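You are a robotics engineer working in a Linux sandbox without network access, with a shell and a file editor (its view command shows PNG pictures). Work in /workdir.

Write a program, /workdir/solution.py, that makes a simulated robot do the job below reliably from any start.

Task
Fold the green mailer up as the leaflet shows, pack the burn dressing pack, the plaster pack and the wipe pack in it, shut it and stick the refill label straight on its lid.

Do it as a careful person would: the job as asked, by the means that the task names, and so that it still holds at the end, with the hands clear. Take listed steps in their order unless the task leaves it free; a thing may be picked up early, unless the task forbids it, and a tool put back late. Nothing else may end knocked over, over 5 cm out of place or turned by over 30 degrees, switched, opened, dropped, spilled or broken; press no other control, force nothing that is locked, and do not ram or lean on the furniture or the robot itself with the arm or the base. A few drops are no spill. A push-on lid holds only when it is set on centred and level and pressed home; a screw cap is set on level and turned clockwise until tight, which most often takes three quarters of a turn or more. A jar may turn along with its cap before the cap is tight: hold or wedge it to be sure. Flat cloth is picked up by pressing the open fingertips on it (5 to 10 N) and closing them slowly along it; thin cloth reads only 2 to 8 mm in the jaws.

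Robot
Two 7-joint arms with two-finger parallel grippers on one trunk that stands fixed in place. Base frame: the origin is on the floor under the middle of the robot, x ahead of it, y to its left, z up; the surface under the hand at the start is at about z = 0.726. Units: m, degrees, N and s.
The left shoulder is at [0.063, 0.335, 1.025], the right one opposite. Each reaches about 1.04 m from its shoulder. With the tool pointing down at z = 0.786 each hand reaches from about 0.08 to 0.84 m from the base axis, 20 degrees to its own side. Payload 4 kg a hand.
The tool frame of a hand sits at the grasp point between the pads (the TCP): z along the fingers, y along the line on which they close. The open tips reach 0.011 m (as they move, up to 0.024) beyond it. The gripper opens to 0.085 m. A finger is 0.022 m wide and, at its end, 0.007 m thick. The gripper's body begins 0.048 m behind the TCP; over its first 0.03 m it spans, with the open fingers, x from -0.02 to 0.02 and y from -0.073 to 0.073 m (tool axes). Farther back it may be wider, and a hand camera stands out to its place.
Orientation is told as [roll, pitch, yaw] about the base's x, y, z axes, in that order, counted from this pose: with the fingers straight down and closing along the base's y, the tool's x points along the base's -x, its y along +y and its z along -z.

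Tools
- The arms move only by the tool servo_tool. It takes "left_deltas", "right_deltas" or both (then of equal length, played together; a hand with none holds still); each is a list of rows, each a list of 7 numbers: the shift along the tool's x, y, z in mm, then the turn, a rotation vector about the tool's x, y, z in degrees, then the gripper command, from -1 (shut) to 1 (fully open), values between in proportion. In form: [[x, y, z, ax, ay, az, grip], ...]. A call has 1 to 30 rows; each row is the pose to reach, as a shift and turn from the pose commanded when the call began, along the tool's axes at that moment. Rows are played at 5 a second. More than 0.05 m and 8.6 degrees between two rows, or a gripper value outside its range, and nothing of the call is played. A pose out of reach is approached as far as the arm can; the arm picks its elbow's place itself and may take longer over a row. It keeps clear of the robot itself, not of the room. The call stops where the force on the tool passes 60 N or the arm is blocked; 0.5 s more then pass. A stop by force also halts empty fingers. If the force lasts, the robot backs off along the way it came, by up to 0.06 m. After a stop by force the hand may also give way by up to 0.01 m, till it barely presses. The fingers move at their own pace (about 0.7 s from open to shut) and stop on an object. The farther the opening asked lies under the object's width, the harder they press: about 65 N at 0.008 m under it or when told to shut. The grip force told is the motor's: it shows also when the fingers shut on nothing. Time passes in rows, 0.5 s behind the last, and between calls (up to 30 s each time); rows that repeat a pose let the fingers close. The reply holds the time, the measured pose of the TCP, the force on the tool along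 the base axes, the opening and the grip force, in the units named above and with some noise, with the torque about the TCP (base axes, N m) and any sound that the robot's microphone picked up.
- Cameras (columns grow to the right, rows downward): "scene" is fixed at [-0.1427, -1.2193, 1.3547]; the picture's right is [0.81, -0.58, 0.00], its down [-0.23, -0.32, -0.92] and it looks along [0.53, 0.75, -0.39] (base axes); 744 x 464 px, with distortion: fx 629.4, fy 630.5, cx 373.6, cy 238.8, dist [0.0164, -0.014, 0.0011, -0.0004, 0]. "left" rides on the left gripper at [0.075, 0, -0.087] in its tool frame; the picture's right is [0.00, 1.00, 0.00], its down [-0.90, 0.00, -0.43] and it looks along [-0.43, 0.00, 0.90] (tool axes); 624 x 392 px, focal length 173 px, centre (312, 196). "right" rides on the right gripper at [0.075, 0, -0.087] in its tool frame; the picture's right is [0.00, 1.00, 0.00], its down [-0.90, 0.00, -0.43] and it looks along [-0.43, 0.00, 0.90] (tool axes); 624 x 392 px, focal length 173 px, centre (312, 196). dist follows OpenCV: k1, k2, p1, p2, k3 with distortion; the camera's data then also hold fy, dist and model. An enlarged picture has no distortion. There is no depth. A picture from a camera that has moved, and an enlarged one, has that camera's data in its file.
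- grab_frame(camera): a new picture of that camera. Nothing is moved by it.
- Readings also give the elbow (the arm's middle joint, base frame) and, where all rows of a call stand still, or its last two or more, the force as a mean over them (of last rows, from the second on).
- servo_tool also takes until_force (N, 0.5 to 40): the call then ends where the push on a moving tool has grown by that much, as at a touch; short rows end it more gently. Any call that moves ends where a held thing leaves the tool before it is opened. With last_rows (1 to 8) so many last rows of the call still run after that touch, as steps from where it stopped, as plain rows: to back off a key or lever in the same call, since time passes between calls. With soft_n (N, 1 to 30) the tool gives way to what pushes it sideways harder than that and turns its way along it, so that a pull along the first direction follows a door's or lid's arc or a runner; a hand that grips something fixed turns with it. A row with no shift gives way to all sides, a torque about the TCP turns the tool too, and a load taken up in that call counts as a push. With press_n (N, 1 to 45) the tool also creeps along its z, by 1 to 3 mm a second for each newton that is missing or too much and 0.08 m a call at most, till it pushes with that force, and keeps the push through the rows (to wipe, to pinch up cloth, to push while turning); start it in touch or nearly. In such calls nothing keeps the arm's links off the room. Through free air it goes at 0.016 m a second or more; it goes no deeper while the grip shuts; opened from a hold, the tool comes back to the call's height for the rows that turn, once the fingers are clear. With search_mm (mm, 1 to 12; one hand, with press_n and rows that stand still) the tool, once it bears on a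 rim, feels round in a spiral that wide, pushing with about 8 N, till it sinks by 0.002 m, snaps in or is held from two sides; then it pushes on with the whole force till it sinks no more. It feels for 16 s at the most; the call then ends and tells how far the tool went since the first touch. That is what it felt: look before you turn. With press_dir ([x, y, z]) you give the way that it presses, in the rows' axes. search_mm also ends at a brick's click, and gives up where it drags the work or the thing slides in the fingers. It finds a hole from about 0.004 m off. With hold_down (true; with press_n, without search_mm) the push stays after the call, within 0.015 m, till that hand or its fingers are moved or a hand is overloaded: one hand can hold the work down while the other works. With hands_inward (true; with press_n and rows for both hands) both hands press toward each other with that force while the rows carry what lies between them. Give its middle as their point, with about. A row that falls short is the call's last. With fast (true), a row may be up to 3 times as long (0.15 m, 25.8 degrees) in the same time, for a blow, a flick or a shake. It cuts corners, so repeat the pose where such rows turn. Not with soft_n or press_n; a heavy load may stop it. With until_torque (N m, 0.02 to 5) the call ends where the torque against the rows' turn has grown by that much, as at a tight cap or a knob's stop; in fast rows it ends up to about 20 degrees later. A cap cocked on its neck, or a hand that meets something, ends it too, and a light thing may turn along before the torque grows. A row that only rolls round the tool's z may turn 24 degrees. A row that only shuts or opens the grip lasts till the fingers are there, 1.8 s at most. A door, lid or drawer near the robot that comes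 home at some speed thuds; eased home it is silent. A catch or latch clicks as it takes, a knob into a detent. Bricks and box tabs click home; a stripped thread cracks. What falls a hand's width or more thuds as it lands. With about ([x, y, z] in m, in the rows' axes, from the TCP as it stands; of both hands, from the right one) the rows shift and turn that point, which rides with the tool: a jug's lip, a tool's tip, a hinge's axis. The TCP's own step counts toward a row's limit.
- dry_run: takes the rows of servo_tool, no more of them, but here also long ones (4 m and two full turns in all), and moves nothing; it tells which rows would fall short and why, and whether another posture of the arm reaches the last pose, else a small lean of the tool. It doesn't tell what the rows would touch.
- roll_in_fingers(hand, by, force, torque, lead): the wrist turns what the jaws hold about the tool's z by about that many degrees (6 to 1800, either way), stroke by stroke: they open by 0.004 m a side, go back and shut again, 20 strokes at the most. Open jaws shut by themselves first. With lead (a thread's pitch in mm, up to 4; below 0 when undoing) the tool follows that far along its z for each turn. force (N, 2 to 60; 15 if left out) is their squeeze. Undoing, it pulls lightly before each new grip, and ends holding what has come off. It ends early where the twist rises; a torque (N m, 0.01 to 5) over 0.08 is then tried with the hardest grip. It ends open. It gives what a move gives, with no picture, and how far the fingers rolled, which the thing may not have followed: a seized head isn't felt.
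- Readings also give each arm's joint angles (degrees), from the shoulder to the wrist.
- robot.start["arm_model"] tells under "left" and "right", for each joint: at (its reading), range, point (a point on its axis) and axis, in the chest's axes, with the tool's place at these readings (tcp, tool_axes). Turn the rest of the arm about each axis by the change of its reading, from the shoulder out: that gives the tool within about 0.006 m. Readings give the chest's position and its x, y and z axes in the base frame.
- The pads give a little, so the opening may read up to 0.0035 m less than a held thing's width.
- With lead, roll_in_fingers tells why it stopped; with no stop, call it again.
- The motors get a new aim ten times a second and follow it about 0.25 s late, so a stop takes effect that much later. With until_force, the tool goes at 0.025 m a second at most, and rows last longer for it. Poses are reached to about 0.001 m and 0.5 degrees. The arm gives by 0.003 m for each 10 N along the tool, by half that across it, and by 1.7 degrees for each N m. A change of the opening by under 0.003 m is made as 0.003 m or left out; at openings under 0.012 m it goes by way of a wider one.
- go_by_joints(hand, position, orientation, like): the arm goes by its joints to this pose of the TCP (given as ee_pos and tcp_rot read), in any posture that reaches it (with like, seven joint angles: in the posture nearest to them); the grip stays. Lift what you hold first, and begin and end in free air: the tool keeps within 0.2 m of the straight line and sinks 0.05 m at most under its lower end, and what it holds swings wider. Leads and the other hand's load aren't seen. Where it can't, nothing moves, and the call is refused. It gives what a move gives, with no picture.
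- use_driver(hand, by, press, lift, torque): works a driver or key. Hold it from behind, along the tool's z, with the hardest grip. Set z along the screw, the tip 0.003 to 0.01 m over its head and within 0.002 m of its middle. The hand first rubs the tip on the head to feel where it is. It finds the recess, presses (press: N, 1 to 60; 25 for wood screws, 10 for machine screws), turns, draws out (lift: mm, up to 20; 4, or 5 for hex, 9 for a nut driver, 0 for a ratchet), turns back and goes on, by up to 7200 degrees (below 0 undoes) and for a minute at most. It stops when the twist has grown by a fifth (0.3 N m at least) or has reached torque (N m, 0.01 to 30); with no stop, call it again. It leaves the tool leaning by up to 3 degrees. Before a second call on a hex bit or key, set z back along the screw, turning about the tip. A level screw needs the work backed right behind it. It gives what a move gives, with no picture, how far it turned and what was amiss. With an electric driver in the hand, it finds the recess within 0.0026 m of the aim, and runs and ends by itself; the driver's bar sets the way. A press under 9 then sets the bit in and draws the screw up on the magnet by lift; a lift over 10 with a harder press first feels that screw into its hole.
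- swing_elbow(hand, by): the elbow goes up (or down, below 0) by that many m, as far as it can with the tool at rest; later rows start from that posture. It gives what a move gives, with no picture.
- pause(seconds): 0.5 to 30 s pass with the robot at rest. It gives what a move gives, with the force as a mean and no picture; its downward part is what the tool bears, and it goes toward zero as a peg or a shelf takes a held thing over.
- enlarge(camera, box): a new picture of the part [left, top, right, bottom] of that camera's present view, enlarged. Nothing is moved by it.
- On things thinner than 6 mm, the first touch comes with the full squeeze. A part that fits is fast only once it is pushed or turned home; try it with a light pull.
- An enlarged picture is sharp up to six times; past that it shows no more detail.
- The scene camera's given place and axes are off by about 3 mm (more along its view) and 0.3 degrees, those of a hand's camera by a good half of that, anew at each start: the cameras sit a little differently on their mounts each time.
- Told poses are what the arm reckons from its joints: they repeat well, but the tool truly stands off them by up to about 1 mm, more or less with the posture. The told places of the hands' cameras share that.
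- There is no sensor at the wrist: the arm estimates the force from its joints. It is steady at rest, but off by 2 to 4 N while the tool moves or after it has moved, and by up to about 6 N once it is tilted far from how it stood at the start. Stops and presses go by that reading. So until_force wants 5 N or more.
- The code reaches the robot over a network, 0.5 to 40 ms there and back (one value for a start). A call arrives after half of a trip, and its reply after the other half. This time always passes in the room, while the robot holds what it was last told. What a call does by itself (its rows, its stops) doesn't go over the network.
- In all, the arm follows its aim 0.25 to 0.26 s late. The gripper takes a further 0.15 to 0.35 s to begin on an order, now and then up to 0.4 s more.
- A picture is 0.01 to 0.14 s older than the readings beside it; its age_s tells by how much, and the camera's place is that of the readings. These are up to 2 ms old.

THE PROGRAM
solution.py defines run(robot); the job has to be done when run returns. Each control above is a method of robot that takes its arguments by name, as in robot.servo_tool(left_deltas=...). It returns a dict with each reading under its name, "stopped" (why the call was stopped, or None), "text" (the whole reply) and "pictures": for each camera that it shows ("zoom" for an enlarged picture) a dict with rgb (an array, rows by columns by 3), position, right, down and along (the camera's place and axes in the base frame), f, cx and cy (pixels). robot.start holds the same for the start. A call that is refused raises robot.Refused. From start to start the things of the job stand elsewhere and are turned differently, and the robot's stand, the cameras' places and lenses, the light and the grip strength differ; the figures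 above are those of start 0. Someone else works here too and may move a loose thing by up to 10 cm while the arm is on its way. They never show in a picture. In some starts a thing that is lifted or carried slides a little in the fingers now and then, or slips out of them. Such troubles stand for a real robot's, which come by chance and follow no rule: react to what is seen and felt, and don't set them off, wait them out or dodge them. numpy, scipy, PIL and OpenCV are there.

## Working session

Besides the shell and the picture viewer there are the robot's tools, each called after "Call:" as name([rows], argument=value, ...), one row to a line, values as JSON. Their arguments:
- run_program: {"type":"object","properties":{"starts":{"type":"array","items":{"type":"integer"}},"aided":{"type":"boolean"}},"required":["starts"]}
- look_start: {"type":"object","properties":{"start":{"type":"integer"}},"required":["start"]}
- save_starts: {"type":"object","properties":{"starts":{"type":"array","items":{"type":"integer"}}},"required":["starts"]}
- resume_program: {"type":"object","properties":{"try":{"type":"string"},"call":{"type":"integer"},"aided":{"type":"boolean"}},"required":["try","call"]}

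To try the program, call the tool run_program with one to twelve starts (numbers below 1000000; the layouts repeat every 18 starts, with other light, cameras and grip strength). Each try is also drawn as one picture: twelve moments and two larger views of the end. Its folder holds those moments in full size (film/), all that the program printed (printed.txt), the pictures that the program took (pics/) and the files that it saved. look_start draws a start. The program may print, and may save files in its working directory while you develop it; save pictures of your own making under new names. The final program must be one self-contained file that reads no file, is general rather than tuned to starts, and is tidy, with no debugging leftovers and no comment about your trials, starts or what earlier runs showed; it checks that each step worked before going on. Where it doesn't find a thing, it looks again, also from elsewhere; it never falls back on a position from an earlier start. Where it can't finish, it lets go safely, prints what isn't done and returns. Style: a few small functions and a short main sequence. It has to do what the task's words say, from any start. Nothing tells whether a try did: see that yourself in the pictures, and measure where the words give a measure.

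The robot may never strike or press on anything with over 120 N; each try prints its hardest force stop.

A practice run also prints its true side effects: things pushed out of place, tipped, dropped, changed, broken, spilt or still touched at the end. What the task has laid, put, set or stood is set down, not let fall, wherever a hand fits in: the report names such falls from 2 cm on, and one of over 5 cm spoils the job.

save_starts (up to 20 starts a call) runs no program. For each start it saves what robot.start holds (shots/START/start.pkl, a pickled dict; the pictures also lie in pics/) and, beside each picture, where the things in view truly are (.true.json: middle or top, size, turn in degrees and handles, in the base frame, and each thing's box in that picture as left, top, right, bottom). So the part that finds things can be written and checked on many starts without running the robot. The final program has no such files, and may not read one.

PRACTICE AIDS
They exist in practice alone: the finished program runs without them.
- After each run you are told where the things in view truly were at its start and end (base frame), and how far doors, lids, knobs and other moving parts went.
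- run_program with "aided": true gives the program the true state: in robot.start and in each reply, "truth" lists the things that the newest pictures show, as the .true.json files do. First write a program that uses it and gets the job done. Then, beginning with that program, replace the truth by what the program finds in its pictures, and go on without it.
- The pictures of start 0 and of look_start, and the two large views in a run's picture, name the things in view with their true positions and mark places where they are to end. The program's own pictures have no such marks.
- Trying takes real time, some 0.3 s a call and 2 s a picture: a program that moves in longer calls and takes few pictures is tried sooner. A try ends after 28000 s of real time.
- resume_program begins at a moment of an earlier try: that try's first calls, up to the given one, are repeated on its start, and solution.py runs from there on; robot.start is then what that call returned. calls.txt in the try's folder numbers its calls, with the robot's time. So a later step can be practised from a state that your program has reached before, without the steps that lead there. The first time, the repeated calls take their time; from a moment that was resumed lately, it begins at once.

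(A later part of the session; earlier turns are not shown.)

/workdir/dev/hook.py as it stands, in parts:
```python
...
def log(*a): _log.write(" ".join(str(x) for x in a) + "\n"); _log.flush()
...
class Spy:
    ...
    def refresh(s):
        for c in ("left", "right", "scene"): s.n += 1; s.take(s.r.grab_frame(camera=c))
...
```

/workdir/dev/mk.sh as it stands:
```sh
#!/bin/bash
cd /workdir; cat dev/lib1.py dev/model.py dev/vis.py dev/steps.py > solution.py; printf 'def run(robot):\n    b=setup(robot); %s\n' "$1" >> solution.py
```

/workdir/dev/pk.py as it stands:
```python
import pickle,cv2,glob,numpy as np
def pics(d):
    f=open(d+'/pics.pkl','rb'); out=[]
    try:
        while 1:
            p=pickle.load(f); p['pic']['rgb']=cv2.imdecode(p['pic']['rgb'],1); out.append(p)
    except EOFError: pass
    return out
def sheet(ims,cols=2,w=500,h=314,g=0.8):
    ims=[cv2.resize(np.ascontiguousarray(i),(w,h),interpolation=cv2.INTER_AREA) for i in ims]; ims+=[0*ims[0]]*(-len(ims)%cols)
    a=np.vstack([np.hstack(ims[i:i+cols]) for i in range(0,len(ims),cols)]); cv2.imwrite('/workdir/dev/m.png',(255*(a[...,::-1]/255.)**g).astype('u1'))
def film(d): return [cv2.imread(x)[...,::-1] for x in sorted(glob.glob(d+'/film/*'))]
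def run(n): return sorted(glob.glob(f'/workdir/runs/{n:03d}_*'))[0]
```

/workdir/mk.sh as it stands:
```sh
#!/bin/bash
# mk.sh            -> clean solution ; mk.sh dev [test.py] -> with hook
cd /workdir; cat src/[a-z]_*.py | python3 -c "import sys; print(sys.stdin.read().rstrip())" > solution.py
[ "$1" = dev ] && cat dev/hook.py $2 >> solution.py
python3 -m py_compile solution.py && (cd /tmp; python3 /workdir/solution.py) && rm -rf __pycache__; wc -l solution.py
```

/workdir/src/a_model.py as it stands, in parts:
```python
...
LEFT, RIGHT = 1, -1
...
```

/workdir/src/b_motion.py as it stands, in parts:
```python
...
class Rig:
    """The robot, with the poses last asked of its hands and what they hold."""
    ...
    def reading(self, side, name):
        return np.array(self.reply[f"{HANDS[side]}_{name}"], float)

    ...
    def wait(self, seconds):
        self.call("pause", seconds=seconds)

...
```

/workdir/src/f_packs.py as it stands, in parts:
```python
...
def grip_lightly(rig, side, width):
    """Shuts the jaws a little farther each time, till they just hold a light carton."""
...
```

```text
truly, parts that move: green mailer left front ear turns from 90 (shut) to 0 (open) degrees: -0 at the start, -9.9 to 172 on the way, 89.8 at the end; green mailer front wall turns from 90 (shut) to 0 (open) degrees: 0 at the start, 0 to 139.7 on the way, 89.4 at the end; green mailer left outer wall turns from 90 (shut) to 0 (open) degrees: 0 at the start, -0.9 to 90.4 on the way, 89.6 at the end; green mailer left wall top turns from 90 (shut) to 0 (open) degrees: 0 at the start, 0 to 93.9 on the way, 90.8 at the end; green mailer left inner wall turns from 90 (shut) to 0 (open) degrees: 0 at the start, 0 to 103 on the way, 88.6 at the end; green mailer left back ear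 turns from 90 (shut) to 0 (open) degrees: 0 at the start, -13.6 to 120.5 on the way, 89.6 at the end; green mailer right front ear turns from 90 (shut) to 0 (open) degrees: -0 at the start, -9.9 to 172 on the way, 89.8 at the end; green mailer back wall turns from 90 (shut) to 0 (open) degrees: -0 at the start, -0 to 148.2 on the way, 90.7 at the end

start 191: the program ran to its end; ended at 999 s after 449 calls; force stops 0; side effects: none; picture: runs/098_start191/film.png
truly, at the start (base frame, m): green mailer middle [0.584, -0.021, 0.723], turned -121.0 degrees; burn dressing pack middle [0.5, -0.445, 0.734], turned 167.0 degrees; green mailer inside top [0.587, -0.023, 0.725], turned -121.0 degrees; plaster pack middle [0.52, -0.364, 0.734], turned 165.0 degrees; wipe pack middle [0.481, -0.528, 0.734], turned 169.0 degrees; refill label middle [0.593, 0.35, 0.797], turned -111.0 degrees; refill tray middle [0.5, -0.445, 0.729], turned 167.0 degrees; green mailer right inner wall middle [0.478, -0.2, 0.723], turned to 0.0 degrees (shut 90.0, open 0.0); green mailer right wall top middle [0.497, -0.168, 0.723], turned to 0.0 degrees (shut 90.0, open 0.0); green mailer front wall middle [0.501, 0.027, 0.723], turned to 0.0 degrees (shut 90.0, open 0.0); green mailer right back ear middle [0.603, -0.175, 0.723], turned to 0.0 degrees (shut 90.0, open 0.0); green mailer right lid wing middle [0.691, -0.215, 0.723], turned to 0.0 degrees (shut 90.0, open 0.0); green mailer right outer wall middle [0.516, -0.136, 0.723], turned to 0.0 degrees (shut 90.0, open 0.0); green mailer left front ear middle [0.565, 0.132, 0.723], turned to -0.0 degrees (shut 90.0, open 0.0); green mailer right front ear middle [0.44, -0.079, 0.723], turned to -0.0 degrees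 (shut 90.0, open 0.0); green mailer left outer wall middle [0.652, 0.093, 0.723], turned to 0.0 degrees (shut 90.0, open 0.0)
truly, at the end (base frame, m): refill label middle [0.632, -0.064, 0.792], turned -91.0 degrees; green mailer lid middle [0.631, -0.043, 0.79], turned to 91.5 degrees (shut 90.0, open 0.0); green mailer right wall top middle [0.631, -0.138, 0.792], turned to 90.5 degrees (shut 90.0, open 0.0); green mailer left wall top middle [0.63, 0.052, 0.792], turned to 90.5 degrees (shut 90.0, open 0.0); green mailer front wall middle [0.568, -0.043, 0.757], turned to 89.5 degrees (shut 90.0, open 0.0); green mailer tuck flap middle [0.572, -0.043, 0.756], turned to 88.1 degrees (shut 90.0, open 0.0); green mailer right lid wing middle [0.632, -0.131, 0.764], turned to 89.1 degrees (shut 90.0, open 0.0); green mailer back wall middle [0.691, -0.043, 0.758], turned to 90.7 degrees (shut 90.0, open 0.0); green mailer right inner wall middle [0.631, -0.135, 0.758], turned to 88.9 degrees (shut 90.0, open 0.0); green mailer left lid wing middle [0.631, 0.044, 0.764], turned to 89.1 degrees (shut 90.0, open 0.0); green mailer right outer wall middle [0.631, -0.142, 0.758], turned to 89.6 degrees (shut 90.0, open 0.0); green mailer left inner wall middle [0.63, 0.048, 0.758], turned to 88.9 degrees (shut 90.0, open 0.0); green mailer left outer wall middle [0.63, 0.055, 0.758], turned to 89.6 degrees (shut 90.0, open 0.0); label feeder middle [0.628, 0.337, 0.759], turned -111.0 degrees; mailer leaflet middle [1.027, -0.046, 0.854], turned -92.0 degrees
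truly, parts that move: green mailer right inner wall turns from 90 (shut) to 0 (open) degrees: 0 at the start, -0.5 to 106.1 on the way, 88.9 at the end; green mailer right wall top turns from 90 (shut) to 0 (open) degrees: 0 at the start, 0 to 92.1 on the way, 90.5 at the end; green mailer front wall turns from 90 (shut) to 0 (open) degrees: 0 at the start, 0 to 140.1 on the way, 89.5 at the end; green mailer right back ear turns from 90 (shut) to 0 (open) degrees: 0 at the start, -33.4 to 119 on the way, 89.6 at the end; green mailer right lid wing turns from 90 (shut) to 0 (open) degrees: 0 at the start, 0 to 89.2 on the way, 89.1 at the end; green mailer right outer wall turns from 90 (shut) to 0 (open) degrees: 0 at the start, -1 to 90.5 on the way, 89.6 at the end; green mailer left front ear turns from 90 (shut) to 0 (open) degrees: -0 at the start, -10.6 to 171.3 on the way, 89.8 at the end; green mailer right front ear turns from 90 (shut) to 0 (open) degrees: -0 at the start, -10.6 to 171.8 on the way, 89.6 at the end

start 192: the program ran to its end; ended at 954 s after 437 calls; force stops 0; side effects: none; picture: runs/098_start192/film.png
truly, at the start (base frame, m): green mailer middle [0.617, 0.078, 0.726], turned -88.0 degrees; burn dressing pack middle [0.692, -0.373, 0.737], turned 144.0 degrees; green mailer inside top [0.621, 0.078, 0.728], turned -88.0 degrees; plaster pack middle [0.741, -0.306, 0.737], turned 142.0 degrees; wipe pack middle [0.642, -0.442, 0.737], turned 146.0 degrees; refill label middle [0.638, 0.397, 0.8], turned -102.0 degrees; green mailer left front ear middle [0.519, 0.198, 0.726], turned to -0.0 degrees (shut 90.0, open 0.0); green mailer front wall middle [0.522, 0.075, 0.726], turned to 0.0 degrees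 (shut 90.0, open 0.0); green mailer left outer wall middle [0.613, 0.211, 0.726], turned to 0.0 degrees (shut 90.0, open 0.0); green mailer left wall top middle [0.612, 0.249, 0.726], turned to 0.0 degrees (shut 90.0, open 0.0); green mailer left inner wall middle [0.611, 0.286, 0.726], turned to 0.0 degrees (shut 90.0, open 0.0); green mailer left back ear middle [0.708, 0.204, 0.726], turned to 0.0 degrees (shut 90.0, open 0.0); green mailer back wall middle [0.713, 0.081, 0.726], turned to -0.0 degrees (shut 90.0, open 0.0); green mailer right front ear middle [0.527, -0.047, 0.726], turned to -0.0 degrees (shut 90.0, open 0.0); label feeder middle [0.674, 0.389, 0.762], turned -102.0 degrees; green mailer right outer wall middle [0.621, -0.055, 0.726], turned to 0.0 degrees (shut 90.0, open 0.0)
truly, at the end (base frame, m): refill label middle [0.631, -0.057, 0.795], turned -90.0 degrees; green mailer lid middle [0.632, -0.037, 0.793], turned to 91.5 degrees (shut 90.0, open 0.0); green mailer right wall top middle [0.629, -0.132, 0.796], turned to 86.6 degrees (shut 90.0, open 0.0); green mailer left wall top middle [0.633, 0.058, 0.796], turned to 88.3 degrees (shut 90.0, open 0.0); green mailer front wall middle [0.569, -0.036, 0.761], turned to 89.4 degrees (shut 90.0, open 0.0); green mailer tuck flap middle [0.572, -0.036, 0.76], turned to 88.1 degrees (shut 90.0, open 0.0); green mailer right lid wing middle [0.63, -0.124, 0.767], turned to 89.1 degrees (shut 90.0, open 0.0); green mailer right inner wall middle [0.629, -0.128, 0.762], turned to 92.8 degrees (shut 90.0, open 0.0); green mailer back wall middle [0.692, -0.038, 0.761], turned to 90.7 degrees (shut 90.0, open 0.0); green mailer right outer wall middle [0.629, -0.135, 0.761], turned to 89.6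 degrees (shut 90.0, open 0.0); green mailer left lid wing middle [0.634, 0.05, 0.767], turned to 89.1 degrees (shut 90.0, open 0.0); green mailer left inner wall middle [0.633, 0.054, 0.762], turned to 91.1 degrees (shut 90.0, open 0.0); green mailer left outer wall middle [0.633, 0.062, 0.761], turned to 89.6 degrees (shut 90.0, open 0.0); label feeder middle [0.674, 0.389, 0.762], turned -102.0 degrees; refill tray middle [0.692, -0.373, 0.732], turned 144.0 degrees
truly, parts that move: green mailer left front ear turns from 90 (shut) to 0 (open) degrees: -0 at the start, -4.6 to 170.1 on the way, 89.8 at the end; green mailer front wall turns from 90 (shut) to 0 (open) degrees: 0 at the start, 0 to 137 on the way, 89.4 at the end; green mailer left outer wall turns from 90 (shut) to 0 (open) degrees: 0 at the start, 0 to 90.4 on the way, 89.6 at the end; green mailer left wall top turns from 90 (shut) to 0 (open) degrees: 0 at the start, -0.1 to 88.4 on the way, 88.3 at the end; green mailer left inner wall turns from 90 (shut) to 0 (open) degrees: 0 at the start, -0.5 to 109.6 on the way, 91.1 at the end; green mailer left back ear turns from 90 (shut) to 0 (open) degrees: 0 at the start, -12.4 to 118.2 on the way, 89.6 at the end; green mailer back wall turns from 90 (shut) to 0 (open) degrees: -0 at the start, -0.5 to 148.2 on the way, 90.7 at the end; green mailer right front ear turns from 90 (shut) to 0 (open) degrees: -0 at the start, -4.6 to 172 on the way, 89.5 at the end

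start 193: the program ran to its end; ended at 920 s after 422 calls; force stops 0; side effects: none; picture: runs/098_start193/film.png
truly, at the start (base frame, m): green mailer middle [0.588, 0.103, 0.733], turned -81.0 degrees; burn dressing pack middle [0.665, -0.332, 0.744], turned -10.0 degrees; green mailer inside top [0.592, 0.104, 0.735], turned -81.0 degrees; plaster pack middle [0.651, -0.414, 0.744], turned -12.0 degrees; wipe pack middle [0.68, -0.248, 0.744], turned -8.0 degrees; refill label middle [0.463, 0.404, 0.807], turned -78.0 degrees; green mailer left front ear middle [0.474, 0.208, 0.733], turned to -0.0 degrees (shut 90.0, open 0.0); green mailer left outer wall middle [0.566, 0.234, 0.733], turned to 0.0 degrees (shut 90.0, open 0.0); green mailer left wall top middle [0.56, 0.271, 0.733], turned to 0.0 degrees (shut 90.0, open 0.0); green mailer front wall middle [0.493, 0.087, 0.733], turned to 0.0 degrees (shut 90.0, open 0.0); green mailer left inner wall middle [0.554, 0.308, 0.733], turned to 0.0 degrees (shut 90.0, open 0.0); label feeder middle [0.499, 0.411, 0.769], turned -78.0 degrees; green mailer left back ear middle [0.661, 0.239, 0.733], turned to 0.0 degrees (shut 90.0, open 0.0); green mailer back wall middle [0.682, 0.119, 0.733], turned to -0.0 degrees (shut 90.0, open 0.0); green mailer right front ear middle [0.514, -0.033, 0.733], turned to -0.0 degrees (shut 90.0, open 0.0); refill tray middle [0.665, -0.332, 0.739], turned -10.0 degrees
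truly, at the end (base frame, m): refill label middle [0.628, -0.021, 0.802], turned -92.0 degrees; green mailer lid middle [0.629, -0.001, 0.8], turned to 91.5 degrees (shut 90.0, open 0.0); green mailer right wall top middle [0.628, -0.096, 0.802], turned to 89.4 degrees (shut 90.0, open 0.0); green mailer left wall top middle [0.628, 0.094, 0.802], turned to 91.2 degrees (shut 90.0, open 0.0); green mailer front wall middle [0.566, -0.001, 0.767], turned to 89.4 degrees (shut 90.0, open 0.0); green mailer tuck flap middle [0.569, -0.001, 0.766], turned to 88.1 degrees (shut 90.0, open 0.0); green mailer right lid wing middle [0.63, -0.088, 0.774], turned to 89.1 degrees (shut 90.0, open 0.0); green mailer back wall middle [0.689, -0.001, 0.768], turned to 90.7 degrees (shut 90.0, open 0.0); green mailer left lid wing middle [0.629, 0.086, 0.774], turned to 89.1 degrees (shut 90.0, open 0.0); green mailer right inner wall middle [0.628, -0.092, 0.768], turned to 90.0 degrees (shut 90.0, open 0.0); green mailer right outer wall middle [0.628, -0.099, 0.768], turned to 89.6 degrees (shut 90.0, open 0.0); green mailer left inner wall middle [0.628, 0.09, 0.768], turned to 88.2 degrees (shut 90.0, open 0.0); green mailer left outer wall middle [0.628, 0.098, 0.768], turned to 89.6 degrees (shut 90.0, open 0.0); label feeder middle [0.499, 0.411, 0.769], turned -78.0 degrees; refill tray middle [0.665, -0.332, 0.739], turned -10.0 degrees; mailer leaflet middle [1.01, 0.152, 0.864], turned -83.0 degrees
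truly, parts that move: green mailer left front ear turns from 90 (shut) to 0 (open) degrees: -0 at the start, -12.3 to 172 on the way, 89.9 at the end; green mailer left outer wall turns from 90 (shut) to 0 (open) degrees: 0 at the start, -0.1 to 90.5 on the way, 89.6 at the end; green mailer left wall top turns from 90 (shut) to 0 (open) degrees: 0 at the start, 0 to 93.9 on the way, 91.2 at the end; green mailer front wall turns from 90 (shut) to 0 (open) degrees: 0 at the start, 0 to 140.9 on the way, 89.4 at the end; green mailer left inner wall turns from 90 (shut) to 0 (open) degrees: 0 at the start, 0 to 100.6 on the way, 88.2 at the end; green mailer left back ear turns from 90 (shut) to 0 (open) degrees: 0 at the start, -16.5 to 122.5 on the way, 89.6 at the end; green mailer back wall turns from 90 (shut) to 0 (open) degrees: -0 at the start, -0.1 to 149.2 on the way, 90.7 at the end; green mailer right front ear turns from 90 (shut) to 0 (open) degrees: -0 at the start, -12.3 to 171.8 on the way, 89.8 at the end

start 194: the program ran to its end; ended at 1038 s after 484 calls; force stops 0; side effects: none; picture: runs/098_start194/film.png
truly, at the start (base frame, m): green mailer middle [0.652, 0.229, 0.726], turned 149.0 degrees; burn dressing pack middle [0.695, -0.226, 0.737], turned -80.0 degrees; green mailer inside top [0.65, 0.226, 0.728], turned 149.0 degrees; plaster pack middle [0.613, -0.241, 0.737], turned -82.0 degrees; wipe pack middle [0.779, -0.212, 0.737], turned -78.0 degrees; refill label middle [0.598, 0.521, 0.8], turned -70.0 degrees; green mailer right outer wall middle [0.538, 0.298, 0.726], turned to 0.0 degrees (shut 90.0, open 0.0); green mailer right wall top middle [0.506, 0.317, 0.726], turned to 0.0 degrees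 (shut 90.0, open 0.0); green mailer right front ear middle [0.596, 0.373, 0.726], turned to -0.0 degrees (shut 90.0, open 0.0); green mailer right inner wall middle [0.474, 0.337, 0.726], turned to 0.0 degrees (shut 90.0, open 0.0); green mailer right back ear middle [0.498, 0.211, 0.726], turned to 0.0 degrees (shut 90.0, open 0.0); green mailer front wall middle [0.702, 0.311, 0.726], turned to 0.0 degrees (shut 90.0, open 0.0); green mailer back wall middle [0.603, 0.147, 0.726], turned to -0.0 degrees (shut 90.0, open 0.0); green mailer right lid wing middle [0.457, 0.124, 0.726], turned to 0.0 degrees (shut 90.0, open 0.0); green mailer lid middle [0.554, 0.066, 0.726], turned to 0.0 degrees (shut 90.0, open 0.0); label feeder middle [0.633, 0.534, 0.762], turned -70.0 degrees
truly, at the end (base frame, m): refill label middle [0.63, 0.012, 0.795], turned -91.0 degrees; green mailer lid middle [0.629, 0.031, 0.793], turned to 91.5 degrees (shut 90.0, open 0.0); green mailer right wall top middle [0.628, -0.064, 0.795], turned to 91.6 degrees (shut 90.0, open 0.0); green mailer left wall top middle [0.629, 0.127, 0.795], turned to 90.8 degrees (shut 90.0, open 0.0); green mailer front wall middle [0.566, 0.031, 0.761], turned to 89.4 degrees (shut 90.0, open 0.0); green mailer tuck flap middle [0.57, 0.031, 0.76], turned to 88.1 degrees (shut 90.0, open 0.0); green mailer right lid wing middle [0.629, -0.056, 0.767], turned to 89.1 degrees (shut 90.0, open 0.0); green mailer back wall middle [0.689, 0.031, 0.761], turned to 90.7 degrees (shut 90.0, open 0.0); green mailer left lid wing middle [0.63, 0.119, 0.767], turned to 89.1 degrees (shut 90.0, open 0.0); green mailer right inner wall middle [0.628, -0.06, 0.761], turned to 87.8 degrees (shut 90.0, open 0.0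); green mailer right outer wall middle [0.628, -0.067, 0.761], turned to 89.6 degrees (shut 90.0, open 0.0); green mailer left inner wall middle [0.629, 0.123, 0.761], turned to 88.6 degrees (shut 90.0, open 0.0); green mailer left outer wall middle [0.629, 0.13, 0.761], turned to 89.6 degrees (shut 90.0, open 0.0); refill tray middle [0.695, -0.226, 0.732], turned -80.0 degrees; label feeder middle [0.633, 0.534, 0.762], turned -70.0 degrees; mailer leaflet middle [0.996, 0.185, 0.858], turned -83.0 degrees
truly, parts that move: green mailer right outer wall turns from 90 (shut) to 0 (open) degrees: 0 at the start, -0.3 to 90.5 on the way, 89.6 at the end; green mailer right wall top turns from 90 (shut) to 0 (open) degrees: 0 at the start, 0 to 92 on the way, 91.6 at the end; green mailer right front ear turns from 90 (shut) to 0 (open) degrees: -0 at the start, -12.3 to 171.6 on the way, 89.8 at the end; green mailer right inner wall turns from 90 (shut) to 0 (open) degrees: 0 at the start, 0 to 103.4 on the way, 87.8 at the end; green mailer right back ear turns from 90 (shut) to 0 (open) degrees: 0 at the start, -34 to 117.3 on the way, 89.6 at the end; green mailer front wall turns from 90 (shut) to 0 (open) degrees: 0 at the start, 0 to 140.9 on the way, 89.4 at the end; green mailer back wall turns from 90 (shut) to 0 (open) degrees: -0 at the start, -0.3 to 148.2 on the way, 90.7 at the end; green mailer right lid wing turns from 90 (shut) to 0 (open) degrees: 0 at the start, 0 to 89.9 on the way, 89.1 at the end
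Trying to pack the plaster pack: go_by_joints was refused: it found no way there; nothing moved.

start 195: the program ran to its end; ended at 966 s after 435 calls; force stops 0; side effects: none; picture: runs/098_start195/film.png
truly, at the start (base frame, m): green mailer middle [0.586, 0.061, 0.736], turned -126.0 degrees; burn dressing pack middle [0.71, -0.402, 0.746], turned -177.0 degrees; green mailer inside top [0.589, 0.059, 0.737], turned -126.0 degrees; plaster pack middle [0.705, -0.319, 0.746], turned -179.0 degrees; wipe pack middle [0.715, -0.487, 0.746], turned -174.0 degrees; refill label middle [0.631, 0.395, 0.809], turned -122.0 degrees; green mailer front wall middle [0.508, 0.117, 0.736], turned to 0.0 degrees (shut 90.0, open 0.0); green mailer left front ear middle [0.581, 0.216, 0.736], turned to -0.0 degrees (shut 90.0, open 0.0); green mailer left outer wall middle [0.664, 0.169, 0.736], turned to 0.0 degrees (shut 90.0, open 0.0); green mailer right front ear middle [0.438, 0.017, 0.736], turned to -0.0 degrees (shut 90.0, open 0.0); green mailer right inner wall middle [0.464, -0.107, 0.736], turned to 0.0 degrees (shut 90.0, open 0.0); green mailer left wall top middle [0.686, 0.2, 0.736], turned to 0.0 degrees (shut 90.0, open 0.0); green mailer right outer wall middle [0.508, -0.047, 0.736], turned to 0.0 degrees (shut 90.0, open 0.0); green mailer back wall middle [0.664, 0.005, 0.736], turned to -0.0 degrees (shut 90.0, open 0.0); green mailer right wall top middle [0.486, -0.077, 0.736], turned to 0.0 degrees (shut 90.0, open 0.0); green mailer right back ear middle [0.591, -0.093, 0.736], turned to 0.0 degrees (shut 90.0, open 0.0)
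truly, at the end (base frame, m): refill label middle [0.629, -0.062, 0.804], turned -92.0 degrees; green mailer lid middle [0.632, -0.038, 0.802], turned to 91.5 degrees (shut 90.0, open 0.0); green mailer right wall top middle [0.628, -0.133, 0.805], turned to 87.4 degrees (shut 90.0, open 0.0); green mailer left wall top middle [0.635, 0.057, 0.805], turned to 89.5 degrees (shut 90.0, open 0.0); green mailer front wall middle [0.569, -0.036, 0.77], turned to 89.4 degrees (shut 90.0, open 0.0); green mailer tuck flap middle [0.572, -0.036, 0.769], turned to 88.1 degrees (shut 90.0, open 0.0); green mailer right lid wing middle [0.629, -0.125, 0.777], turned to 89.1 degrees (shut 90.0, open 0.0); green mailer right inner wall middle [0.628, -0.129, 0.771], turned to 92.1 degrees (shut 90.0, open 0.0); green mailer back wall middle [0.692, -0.04, 0.77], turned to 90.7 degrees (shut 90.0, open 0.0); green mailer right outer wall middle [0.627, -0.136, 0.77], turned to 89.6 degrees (shut 90.0, open 0.0); green mailer left lid wing middle [0.636, 0.049, 0.777], turned to 89.1 degrees (shut 90.0, open 0.0); green mailer left inner wall middle [0.635, 0.053, 0.771], turned to 89.9 degrees (shut 90.0, open 0.0); green mailer left outer wall middle [0.635, 0.061, 0.77], turned to 89.6 degrees (shut 90.0, open 0.0); label feeder middle [0.662, 0.376, 0.772], turned -122.0 degrees; refill tray middle [0.71, -0.402, 0.741], turned -177.0 degrees; mailer leaflet middle [1.015, 0.07, 0.867], turned -91.0 degrees
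truly, parts that move: green mailer front wall turns from 90 (shut) to 0 (open) degrees: 0 at the start, 0 to 139.6 on the way, 89.4 at the end; green mailer left front ear turns from 90 (shut) to 0 (open) degrees: -0 at the start, -9.5 to 172 on the way, 90 at the end; green mailer left outer wall turns from 90 (shut) to 0 (open) degrees: 0 at the start, -0.5 to 90.4 on the way, 89.6 at the end; green mailer right front ear turns from 90 (shut) to 0 (open) degrees: -0 at the start, -9.5 to 172 on the way, 89.8 at the end; green mailer right inner wall turns from 90 (shut) to 0 (open) degrees: 0 at the start, 0 to 110.4 on the way, 92.1 at the end; green mailer left wall top turns from 90 (shut) to 0 (open) degrees: 0 at the start, 0 to 94.8 on the way, 89.5 at the end; green mailer right outer wall turns from 90 (shut) to 0 (open) degrees: 0 at the start, -1 to 90.5 on the way, 89.6 at the end; green mailer back wall turns from 90 (shut) to 0 (open) degrees: -0 at the start, -0.2 to 147.2 on the way, 90.7 at the end

start 196: the program ran to its end; ended at 877 s after 471 calls; force stops 0; side effects: refill plasters broken; picture: runs/098_start196/film.png
truly, at the start (base frame, m): green mailer middle [0.563, -0.019, 0.728], turned -107.0 degrees; burn dressing pack middle [0.689, -0.461, 0.739], turned 179.0 degrees; green mailer inside top [0.567, -0.02, 0.73], turned -107.0 degrees; plaster pack middle [0.69, -0.378, 0.739], turned 177.0 degrees; wipe pack middle [0.687, -0.546, 0.739], turned -179.0 degrees; refill label middle [0.631, 0.305, 0.802], turned -94.0 degrees; green mailer left front ear middle [0.507, 0.125, 0.728], turned to -0.0 degrees (shut 90.0, open 0.0); green mailer left outer wall middle [0.601, 0.108, 0.728], turned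 to 0.0 degrees (shut 90.0, open 0.0); green mailer left wall top middle [0.612, 0.145, 0.728], turned to 0.0 degrees (shut 90.0, open 0.0); green mailer left inner wall middle [0.622, 0.18, 0.728], turned to 0.0 degrees (shut 90.0, open 0.0); green mailer front wall middle [0.471, 0.008, 0.728], turned to 0.0 degrees (shut 90.0, open 0.0); green mailer left back ear middle [0.689, 0.071, 0.728], turned to 0.0 degrees (shut 90.0, open 0.0); label feeder middle [0.668, 0.303, 0.764], turned -94.0 degrees; green mailer back wall middle [0.655, -0.047, 0.728], turned to -0.0 degrees (shut 90.0, open 0.0); green mailer right front ear middle [0.437, -0.109, 0.728], turned to -0.0 degrees (shut 90.0, open 0.0); green mailer right inner wall middle [0.503, -0.219, 0.728], turned to 0.0 degrees (shut 90.0, open 0.0)
truly, at the end (base frame, m): green mailer middle [0.624, -0.043, 0.728], turned -90.0 degrees; burn dressing pack middle [0.624, -0.043, 0.738], turned -180.0 degrees; green mailer inside top [0.628, -0.043, 0.73], turned -90.0 degrees; plaster pack middle [0.695, -0.376, 0.739], turned 176.0 degrees; wipe pack middle [0.69, -0.543, 0.739], turned -180.0 degrees; refill label middle [0.631, 0.305, 0.802], turned -94.0 degrees; green mailer right lid wing middle [0.687, -0.156, 0.858], turned to 0.0 degrees (shut 90.0, open 0.0); green mailer left lid wing middle [0.687, 0.069, 0.858], turned to 1.2 degrees (shut 90.0, open 0.0); green mailer tuck flap middle [0.689, -0.043, 0.948], turned to -0.0 degrees (shut 90.0, open 0.0); refill tray middle [0.693, -0.459, 0.734], turned 178.0 degrees; green mailer left wall top middle [0.624, 0.052, 0.797], turned to 90.6 degrees (shut 90.0, open 0.0); green mailer right wall top middle [0.624, -0.138, 0.797], turned to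 90.3 degrees (shut 90.0, open 0.0); green mailer lid middle [0.688, -0.043, 0.857], turned to -0.7 degrees (shut 90.0, open 0.0); green mailer right outer wall middle [0.624, -0.142, 0.763], turned to 89.6 degrees (shut 90.0, open 0.0); green mailer left outer wall middle [0.624, 0.055, 0.763], turned to 89.6 degrees (shut 90.0, open 0.0); green mailer left inner wall middle [0.624, 0.048, 0.763], turned to 88.8 degrees (shut 90.0, open 0.0)
truly, parts that move: green mailer left front ear turns from 90 (shut) to 0 (open) degrees: -0 at the start, -10.1 to 172 on the way, 90 at the end; green mailer left outer wall turns from 90 (shut) to 0 (open) degrees: 0 at the start, -0.2 to 90.4 on the way, 89.6 at the end; green mailer left wall top turns from 90 (shut) to 0 (open) degrees: 0 at the start, 0 to 99.3 on the way, 90.6 at the end; green mailer left inner wall turns from 90 (shut) to 0 (open) degrees: 0 at the start, 0 to 100.1 on the way, 88.8 at the end; green mailer front wall turns from 90 (shut) to 0 (open) degrees: 0 at the start, 0 to 139.8 on the way, 90.6 at the end; green mailer left back ear turns from 90 (shut) to 0 (open) degrees: 0 at the start, -12.1 to 120.1 on the way, 89.8 at the end; green mailer back wall turns from 90 (shut) to 0 (open) degrees: -0 at the start, -0.3 to 147 on the way, 89.5 at the end; green mailer right front ear turns from 90 (shut) to 0 (open) degrees: -0 at the start, -10.1 to 171.9 on the way, 90 at the end
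Trying to pack the plaster pack: the jaws missed the pack.
Trying to pack the plaster pack: the jaws missed the pack.
Trying to pack the plaster pack: the jaws missed the pack.
Trying to pack the plaster pack: the jaws missed the pack.
Trying to pack the plaster pack: the jaws missed the pack.
Stopped, as a step keeps failing. Not done: pack the plaster pack, pack the wipe pack, fold the lid's wings, fold the tuck flap, shut the lid, lay the label on the lid, press the label on

start 197: the program ran to its end; ended at 970 s after 435 calls; force stops 0; side effects: none; picture: runs/098_start197/film.png
truly, at the start (base frame, m): green mailer middle [0.57, -0.016, 0.731], turned -117.0 degrees; burn dressing pack middle [0.699, -0.492, 0.742], turned 180.0 degrees; green mailer inside top [0.573, -0.017, 0.733], turned -117.0 degrees; plaster pack middle [0.7, -0.409, 0.742], turned 178.0 degrees; wipe pack middle [0.698, -0.577, 0.742], turned -178.0 degrees; refill label middle [0.599, 0.295, 0.805], turned -87.0 degrees; green mailer left front ear middle [0.54, 0.136, 0.731], turned to -0.0 degrees (shut 90.0, open 0.0); green mailer front wall middle [0.484, 0.027, 0.731], turned to 0.0 degrees (shut 90.0, open 0.0); green mailer left outer wall middle [0.63, 0.103, 0.731], turned to 0.0 degrees (shut 90.0, open 0.0); green mailer left wall top middle [0.647, 0.137, 0.731], turned to 0.0 degrees (shut 90.0, open 0.0); green mailer left inner wall middle [0.663, 0.17, 0.731], turned to 0.0 degrees (shut 90.0, open 0.0); green mailer left back ear middle [0.709, 0.051, 0.731], turned to 0.0 degrees (shut 90.0, open 0.0); green mailer back wall middle [0.656, -0.059, 0.731], turned to -0.0 degrees (shut 90.0, open 0.0); green mailer right front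 ear middle [0.43, -0.083, 0.731], turned to -0.0 degrees (shut 90.0, open 0.0); label feeder middle [0.636, 0.297, 0.767], turned -87.0 degrees; green mailer right inner wall middle [0.476, -0.202, 0.731], turned to 0.0 degrees (shut 90.0, open 0.0)
truly, at the end (base frame, m): refill label middle [0.631, -0.061, 0.8], turned -91.0 degrees; green mailer lid middle [0.632, -0.041, 0.798], turned to 91.5 degrees (shut 90.0, open 0.0); green mailer right wall top middle [0.63, -0.136, 0.8], turned to 89.8 degrees (shut 90.0, open 0.0); green mailer left wall top middle [0.633, 0.054, 0.8], turned to 88.8 degrees (shut 90.0, open 0.0); green mailer front wall middle [0.57, -0.04, 0.766], turned to 89.4 degrees (shut 90.0, open 0.0); green mailer tuck flap middle [0.573, -0.04, 0.765], turned to 88.1 degrees (shut 90.0, open 0.0); green mailer right lid wing middle [0.632, -0.128, 0.772], turned to 89.1 degrees (shut 90.0, open 0.0); green mailer right inner wall middle [0.63, -0.132, 0.766], turned to 89.7 degrees (shut 90.0, open 0.0); green mailer back wall middle [0.692, -0.042, 0.766], turned to 90.7 degrees (shut 90.0, open 0.0); green mailer right outer wall middle [0.63, -0.139, 0.766], turned to 89.6 degrees (shut 90.0, open 0.0); green mailer left lid wing middle [0.634, 0.047, 0.772], turned to 89.1 degrees (shut 90.0, open 0.0); green mailer left inner wall middle [0.633, 0.051, 0.767], turned to 90.6 degrees (shut 90.0, open 0.0); green mailer left outer wall middle [0.633, 0.058, 0.766], turned to 89.6 degrees (shut 90.0, open 0.0); label feeder middle [0.636, 0.297, 0.767], turned -87.0 degrees; mailer leaflet middle [1.009, -0.063, 0.863], turned -89.0 degrees
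truly, parts that move: green mailer left front ear turns from 90 (shut) to 0 (open) degrees: -0 at the start, -7 to 171.8 on the way, 90 at the end; green mailer front wall turns from 90 (shut) to 0 (open) degrees: 0 at the start, 0 to 138.3 on the way, 89.4 at the end; green mailer left outer wall turns from 90 (shut) to 0 (open) degrees: 0 at the start, 0 to 90.4 on the way, 89.6 at the end; green mailer left wall top turns from 90 (shut) to 0 (open) degrees: 0 at the start, 0 to 91.4 on the way, 88.8 at the end; green mailer left inner wall turns from 90 (shut) to 0 (open) degrees: 0 at the start, -0.3 to 108.9 on the way, 90.6 at the end; green mailer left back ear turns from 90 (shut) to 0 (open) degrees: 0 at the start, -7.8 to 119.8 on the way, 89.7 at the end; green mailer back wall turns from 90 (shut) to 0 (open) degrees: -0 at the start, -0.7 to 146.4 on the way, 90.7 at the end; green mailer right front ear turns from 90 (shut) to 0 (open) degrees: -0 at the start, -7 to 172 on the way, 89.9 at the end

start 198: the program ran to its end; ended at 1077 s after 489 calls; force stops 0; side effects: none; picture: runs/098_start198/film.png
truly, at the start (base frame, m): green mailer middle [0.608, -0.09, 0.727], turned -118.0 degrees; burn dressing pack middle [0.599, -0.557, 0.737], turned 122.0 degrees; green mailer inside top [0.611, -0.092, 0.728], turned -118.0 degrees; plaster pack middle [0.67, -0.513, 0.737], turned 120.0 degrees; wipe pack middle [0.527, -0.602, 0.737], turned 124.0 degrees; refill label middle [0.563, 0.205, 0.8], turned -102.0 degrees; green mailer front wall middle [0.523, -0.045, 0.727], turned to 0.0 degrees (shut 90.0, open 0.0); green mailer right front ear middle [0.467, -0.154, 0.727], turned to -0.0 degrees (shut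 90.0, open 0.0); refill tray middle [0.599, -0.557, 0.732], turned 122.0 degrees; green mailer left front ear middle [0.581, 0.063, 0.727], turned to -0.0 degrees (shut 90.0, open 0.0); green mailer right outer wall middle [0.546, -0.208, 0.727], turned to 0.0 degrees (shut 90.0, open 0.0); green mailer right wall top middle [0.528, -0.241, 0.727], turned to 0.0 degrees (shut 90.0, open 0.0); label feeder middle [0.599, 0.197, 0.763], turned -102.0 degrees; green mailer right inner wall middle [0.511, -0.274, 0.727], turned to 0.0 degrees (shut 90.0, open 0.0); green mailer left outer wall middle [0.67, 0.028, 0.727], turned to 0.0 degrees (shut 90.0, open 0.0); green mailer left wall top middle [0.687, 0.061, 0.727], turned to 0.0 degrees (shut 90.0, open 0.0)
truly, at the end (base frame, m): refill label middle [0.636, -0.063, 0.795], turned -90.0 degrees; green mailer lid middle [0.637, -0.043, 0.794], turned to 91.5 degrees (shut 90.0, open 0.0); green mailer right wall top middle [0.636, -0.138, 0.796], turned to 92.3 degrees (shut 90.0, open 0.0); green mailer left wall top middle [0.636, 0.053, 0.796], turned to 89.7 degrees (shut 90.0, open 0.0); green mailer front wall middle [0.574, -0.042, 0.761], turned to 89.4 degrees (shut 90.0, open 0.0); green mailer tuck flap middle [0.577, -0.042, 0.76], turned to 88.1 degrees (shut 90.0, open 0.0); green mailer right lid wing middle [0.637, -0.13, 0.768], turned to 89.1 degrees (shut 90.0, open 0.0); green mailer right inner wall middle [0.636, -0.134, 0.762], turned to 87.1 degrees (shut 90.0, open 0.0); green mailer back wall middle [0.697, -0.043, 0.762], turned to 90.7 degrees (shut 90.0, open 0.0); green mailer right outer wall middle [0.636, -0.141, 0.762], turned to 89.6 degrees (shut 90.0, open 0.0); green mailer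 left lid wing middle [0.637, 0.045, 0.768], turned to 89.1 degrees (shut 90.0, open 0.0); green mailer left inner wall middle [0.636, 0.049, 0.762], turned to 89.7 degrees (shut 90.0, open 0.0); green mailer left outer wall middle [0.636, 0.056, 0.762], turned to 89.6 degrees (shut 90.0, open 0.0); label feeder middle [0.599, 0.197, 0.763], turned -102.0 degrees; mailer leaflet middle [1.013, -0.158, 0.858], turned -98.0 degrees
truly, parts that move: green mailer front wall turns from 90 (shut) to 0 (open) degrees: 0 at the start, 0 to 139.9 on the way, 89.4 at the end; green mailer right front ear turns from 90 (shut) to 0 (open) degrees: -0 at the start, -10.2 to 172 on the way, 89.7 at the end; green mailer left front ear turns from 90 (shut) to 0 (open) degrees: -0 at the start, -10.2 to 171.6 on the way, 89.9 at the end; green mailer right outer wall turns from 90 (shut) to 0 (open) degrees: 0 at the start, -0.1 to 90.6 on the way, 89.6 at the end; green mailer right wall top turns from 90 (shut) to 0 (open) degrees: 0 at the start, -0.1 to 92.5 on the way, 92.3 at the end; green mailer right inner wall turns from 90 (shut) to 0 (open) degrees: 0 at the start, -0.3 to 102.9 on the way, 87.1 at the end; green mailer left outer wall turns from 90 (shut) to 0 (open) degrees: 0 at the start, 0 to 90.4 on the way, 89.6 at the end; green mailer left wall top turns from 90 (shut) to 0 (open) degrees: 0 at the start, -0.1 to 94.9 on the way, 89.7 at the end
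Trying to raise the right wall: the jaws missed the card.
Trying to raise the left wall: the jaws missed the card.

start 199: the program ran to its end; ended at 1010 s after 452 calls; force stops 0; side effects: none; picture: runs/098_start199/film.png
truly, at the start (base frame, m): green mailer middle [0.69, -0.058, 0.73], turned 60.0 degrees; burn dressing pack middle [0.617, -0.412, 0.74], turned 53.0 degrees; green mailer inside top [0.687, -0.056, 0.731], turned 60.0 degrees; plaster pack middle [0.683, -0.462, 0.74], turned 51.0 degrees; wipe pack middle [0.549, -0.361, 0.74], turned 55.0 degrees; refill label middle [0.673, 0.366, 0.803], turned -69.0 degrees; green mailer tuck flap middle [0.447, 0.084, 0.73], turned to -0.0 degrees (shut 90.0, open 0.0); green mailer left inner wall middle [0.585, -0.238, 0.73], turned to 0.0 degrees (shut 90.0, open 0.0); green mailer lid middle [0.526, 0.038, 0.73], turned to 0.0 degrees (shut 90.0, open 0.0); green mailer left wall top middle [0.604, -0.206, 0.73], turned to 0.0 degrees (shut 90.0, open 0.0); green mailer right lid wing middle [0.582, 0.136, 0.73], turned to 0.0 degrees (shut 90.0, open 0.0); green mailer left back ear middle [0.547, -0.116, 0.73], turned to 0.0 degrees (shut 90.0, open 0.0); green mailer left outer wall middle [0.623, -0.173, 0.73], turned to 0.0 degrees (shut 90.0, open 0.0); refill tray middle [0.617, -0.412, 0.735], turned 53.0 degrees; green mailer left lid wing middle [0.469, -0.059, 0.73], turned to 0.0 degrees (shut 90.0, open 0.0); green mailer back wall middle [0.607, -0.01, 0.73], turned to -0.0 degrees (shut 90.0, open 0.0)
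truly, at the end (base frame, m): refill label middle [0.63, -0.065, 0.798], turned -92.0 degrees; green mailer lid middle [0.63, -0.044, 0.797], turned to 91.5 degrees (shut 90.0, open 0.0); green mailer right wall top middle [0.629, -0.139, 0.799], turned to 89.8 degrees (shut 90.0, open 0.0); green mailer left wall top middle [0.63, 0.051, 0.799], turned to 91.4 degrees (shut 90.0, open 0.0); green mailer front wall middle [0.567, -0.044, 0.764], turned to 89.4 degrees (shut 90.0, open 0.0); green mailer tuck flap middle [0.571, -0.044, 0.763], turned to 88.1 degrees (shut 90.0, open 0.0); green mailer right lid wing middle [0.63, -0.131, 0.771], turned to 89.1 degrees (shut 90.0, open 0.0); green mailer back wall middle [0.69, -0.044, 0.765], turned to 90.7 degrees (shut 90.0, open 0.0); green mailer right inner wall middle [0.629, -0.135, 0.765], turned to 89.6 degrees (shut 90.0, open 0.0); green mailer left lid wing middle [0.631, 0.043, 0.771], turned to 89.1 degrees (shut 90.0, open 0.0); green mailer right outer wall middle [0.629, -0.143, 0.765], turned to 89.6 degrees (shut 90.0, open 0.0); green mailer left inner wall middle [0.63, 0.047, 0.765], turned to 88.0 degrees (shut 90.0, open 0.0); green mailer left outer wall middle [0.63, 0.055, 0.765], turned to 89.6 degrees (shut 90.0, open 0.0); label feeder middle [0.708, 0.379, 0.766], turned -69.0 degrees; refill tray middle [0.616, -0.413, 0.735], turned 54.0 degrees; mailer leaflet middle [1.025, -0.04, 0.861], turned -95.0 degrees
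truly, parts that move: green mailer tuck flap turns from 90 (shut) to 0 (open) degrees: -0 at the start, -0 to 119 on the way, 88.1 at the end; green mailer left inner wall turns from 90 (shut) to 0 (open) degrees: 0 at the start, -0.3 to 99.9 on the way, 88 at the end; green mailer lid turns from 90 (shut) to 0 (open) degrees: 0 at the start, -1.4 to 91.5 on the way, 91.5 at the end; green mailer left wall top turns from 90 (shut) to 0 (open) degrees: 0 at the start, 0 to 95.4 on the way, 91.4 at the end; green mailer right lid wing turns from 90 (shut) to 0 (open) degrees: 0 at the start, -0.3 to 90.2 on the way, 89.1 at the end; green mailer left back ear turns from 90 (shut) to 0 (open) degrees: 0 at the start, -15.4 to 121.6 on the way, 89.6 at the end; green mailer left outer wall turns from 90 (shut) to 0 (open) degrees: 0 at the start, -0.6 to 90.4 on the way, 89.6 at the end; green mailer left lid wing turns from 90 (shut) to 0 (open) degrees: 0 at the start, 0 to 89.5 on the way, 89.1 at the end
```

```bash
cd /workdir
ls runs/098_start196/pics | grep png | awk -F_ '$1>240' | tr '\n' ' ' | sed 's/.png//g'; echo; sed -n '262,335p' runs/098_start196/calls.txt | awk '{printf "%s:%s:%s ", $1,$2,substr($4,1,5)}'
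```

```text
244_left 245_zoom 246_right 247_zoom 255_left 256_zoom 257_right 258_zoom 262_right 263_right 264_zoom 265_right 266_right 267_zoom 270_right 271_right 272_zoom 285_left 286_zoom 287_right 288_zoom 296_right 297_right 298_zoom 302_right 303_right 304_zoom 307_right 308_right 309_zoom 340_left 341_zoom 342_right 343_zoom 346_right 350_right 351_right 352_zoom 353_right 356_right 357_right 358_zoom 389_left 390_zoom 391_right 392_zoom 395_right 396_right 397_zoom 398_right 401_right 402_right 403_zoom 434_left 435_zoom 436_right 437_zoom 440_right 441_right 442_zoom 443_right 446_right 447_right 448_zoom 480_left 481_zoom 482_right 483_zoom 486_right 487_right 488_zoom 489_right 492_right 493_right 494_zoom 
262:617.1:enlar 263:619.7:go_by 264:620.6:servo 265:620.6:grab_ 266:620.9:grab_ 267:620.9:enlar 268:621.9:servo 269:623.4:servo 270:624.9:servo 271:626.4:servo 272:627.9:servo 273:629.4:servo 274:630.9:servo 275:632.4:servo 276:633.9:servo 277:635.2:servo 278:636.6:servo 279:638.6:servo 280:640.1:servo 281:641.4:servo 282:642.9:servo 283:644.2:servo 284:645.8:servo 285:647.7:servo 286:649.0:servo 287:650.5:servo 288:652.0:servo 289:653.3:servo 290:654.6:servo 291:655.9:servo 292:659.2:servo 293:662.3:go_by 294:663.4:servo 295:665.0:go_by 296:667.2:servo 297:667.2:grab_ 298:667.2:enlar 299:667.2:grab_ 300:667.2:enlar 301:669.9:go_by 302:671.0:servo 303:671.0:grab_ 304:674.1:go_by 305:675.2:servo 306:675.2:grab_ 307:675.4:grab_ 308:675.5:enlar 309:675.5:grab_ 310:679.0:go_by 311:680.0:servo 312:680.1:grab_ 313:680.3:grab_ 314:680.4:enlar 315:681.4:servo 316:682.9:servo 317:684.8:servo 318:686.3:servo 319:687.8:servo 320:689.4:servo 321:690.9:servo 322:692.4:servo 323:693.7:servo 324:695.2:servo 325:696.7:servo 326:698.0:servo 327:699.5:servo 328:700.8:servo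 329:702.3:servo 330:703.8:servo 331:705.1:servo 332:706.7:servo 333:708.2:servo 334:709.7:servo 335:711.0:servo 
```

```bash
cd /workdir/dev; python3 - <<'E'
from pk import *
L=[(196,n) for n in ('307_right','309_zoom','346_right','352_zoom','358_zoom','494_zoom')]
sheet([cv2.imread(f'/workdir/runs/098_start{s}/pics/{n}.png')[...,::-1] for s,n in L],cols=3,w=480,h=300)
E
cat > x8.py <<'E'

def test(robot):
    rig = Rig(robot); spy.refresh(); rig.wait(0.5)
    log([(n, t["centre"], t["size"], t["yaw"]) for n, t in spy.T.items() if "pack" in n], rig.aim[RIGHT].tip, rig.reading(RIGHT, "tcp_rot"))
    rig.aim[RIGHT].gap = 74
    grip_lightly(rig, RIGHT, 50)
E
cd ..; ./mk.sh dev dev/x8.py
```

```text
1508 solution.py
```

View /workdir/dev/m.png

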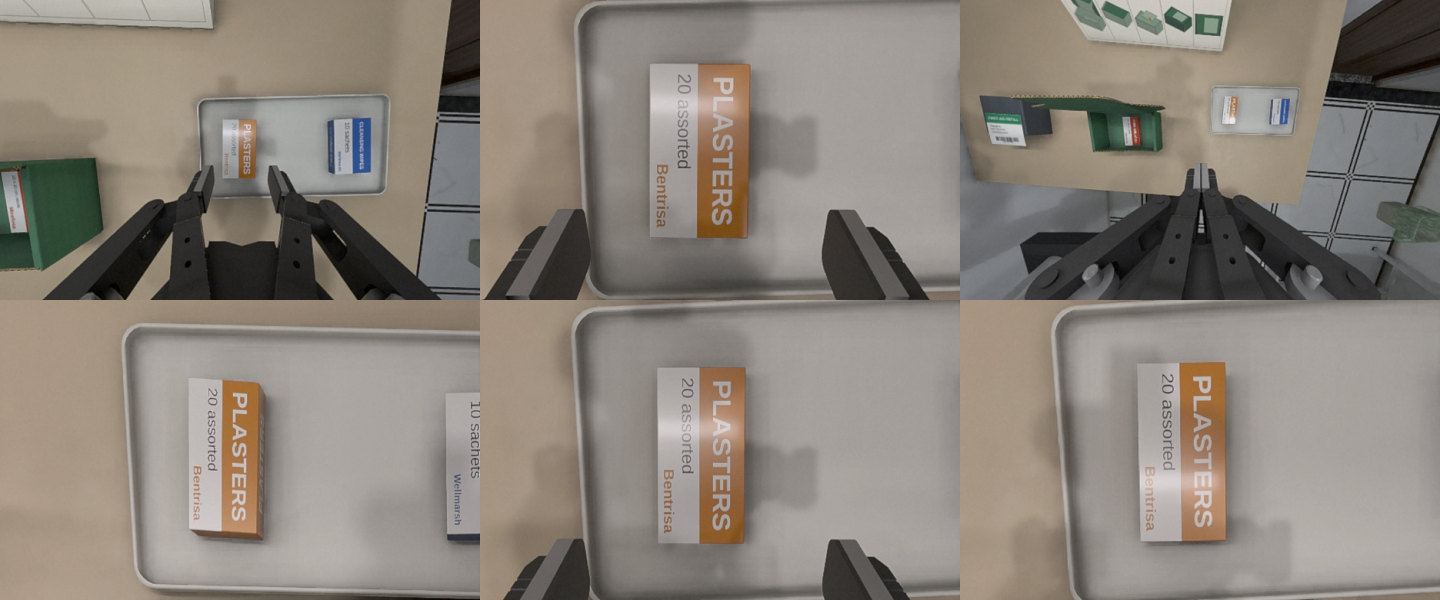

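Call:
resume_program(try="098_start196", call=269, aided=true)

```text
start 196: the program ran to its end; ended at 654 s after 24 calls; force stops 0; side effects: refill plasters broken; picture: runs/099_start196/film.png
truly, at the start (base frame, m): green mailer middle [0.563, -0.019, 0.728], turned -107.0 degrees; burn dressing pack middle [0.689, -0.461, 0.739], turned 179.0 degrees; green mailer inside top [0.567, -0.02, 0.73], turned -107.0 degrees; plaster pack middle [0.69, -0.378, 0.739], turned 177.0 degrees; wipe pack middle [0.687, -0.546, 0.739], turned -179.0 degrees; refill label middle [0.631, 0.305, 0.802], turned -94.0 degrees; green mailer left front ear middle [0.507, 0.125, 0.728], turned to -0.0 degrees (shut 90.0, open 0.0); green mailer left outer wall middle [0.601, 0.108, 0.728], turned to 0.0 degrees (shut 90.0, open 0.0); green mailer left wall top middle [0.612, 0.145, 0.728], turned to 0.0 degrees (shut 90.0, open 0.0); green mailer left inner wall middle [0.622, 0.18, 0.728], turned to 0.0 degrees (shut 90.0, open 0.0); green mailer front wall middle [0.471, 0.008, 0.728], turned to 0.0 degrees (shut 90.0, open 0.0); green mailer left back ear middle [0.689, 0.071, 0.728], turned to 0.0 degrees (shut 90.0, open 0.0); label feeder middle [0.668, 0.303, 0.764], turned -94.0 degrees; green mailer back wall middle [0.655, -0.047, 0.728], turned to -0.0 degrees (shut 90.0, open 0.0); green mailer right front ear middle [0.437, -0.109, 0.728], turned to -0.0 degrees (shut 90.0, open 0.0); green mailer right inner wall middle [0.503, -0.219, 0.728], turned to 0.0 degrees (shut 90.0, open 0.0)
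truly, at the end (base frame, m): green mailer middle [0.624, -0.043, 0.728], turned -90.0 degrees; burn dressing pack middle [0.624, -0.043, 0.738], turned -180.0 degrees; green mailer inside top [0.628, -0.043, 0.73], turned -90.0 degrees; plaster pack middle [0.691, -0.379, 0.739], turned 176.0 degrees; wipe pack middle [0.687, -0.546, 0.739], turned -179.0 degrees; refill label middle [0.631, 0.305, 0.802], turned -94.0 degrees; refill tray middle [0.689, -0.461, 0.734], turned 179.0 degrees; green mailer right outer wall middle [0.624, -0.142, 0.763], turned to 89.6 degrees (shut 90.0, open 0.0); green mailer right lid wing middle [0.687, -0.156, 0.858], turned to 0.0 degrees (shut 90.0, open 0.0); green mailer left lid wing middle [0.687, 0.069, 0.858], turned to 1.2 degrees (shut 90.0, open 0.0); green mailer right wall top middle [0.624, -0.138, 0.797], turned to 90.3 degrees (shut 90.0, open 0.0); green mailer right inner wall middle [0.624, -0.135, 0.763], turned to 89.1 degrees (shut 90.0, open 0.0); green mailer tuck flap middle [0.689, -0.043, 0.948], turned to -0.0 degrees (shut 90.0, open 0.0); green mailer left wall top middle [0.624, 0.052, 0.797], turned to 90.6 degrees (shut 90.0, open 0.0); label feeder middle [0.668, 0.303, 0.764], turned -94.0 degrees; green mailer lid middle [0.688, -0.043, 0.857], turned to -0.7 degrees (shut 90.0, open 0.0)
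truly, parts that move: green mailer left front ear turns from 90 (shut) to 0 (open) degrees: -0 at the start, -10.1 to 172 on the way, 90 at the end; green mailer left outer wall turns from 90 (shut) to 0 (open) degrees: 0 at the start, -0.2 to 90.4 on the way, 89.6 at the end; green mailer left wall top turns from 90 (shut) to 0 (open) degrees: 0 at the start, 0 to 99.3 on the way, 90.6 at the end; green mailer left inner wall turns from 90 (shut) to 0 (open) degrees: 0 at the start, 0 to 100.1 on the way, 88.8 at the end; green mailer front wall turns from 90 (shut) to 0 (open) degrees: 0 at the start, 0 to 139.8 on the way, 90.6 at the end; green mailer left back ear turns from 90 (shut) to 0 (open) degrees: 0 at the start, -12.1 to 120.1 on the way, 89.8 at the end; green mailer back wall turns from 90 (shut) to 0 (open) degrees: -0 at the start, -0.3 to 147 on the way, 89.5 at the end; green mailer right front ear turns from 90 (shut) to 0 (open) degrees: -0 at the start, -10.1 to 171.9 on the way, 90 at the end
EXC <run_path>.Trouble: the jaws missed the pack
```

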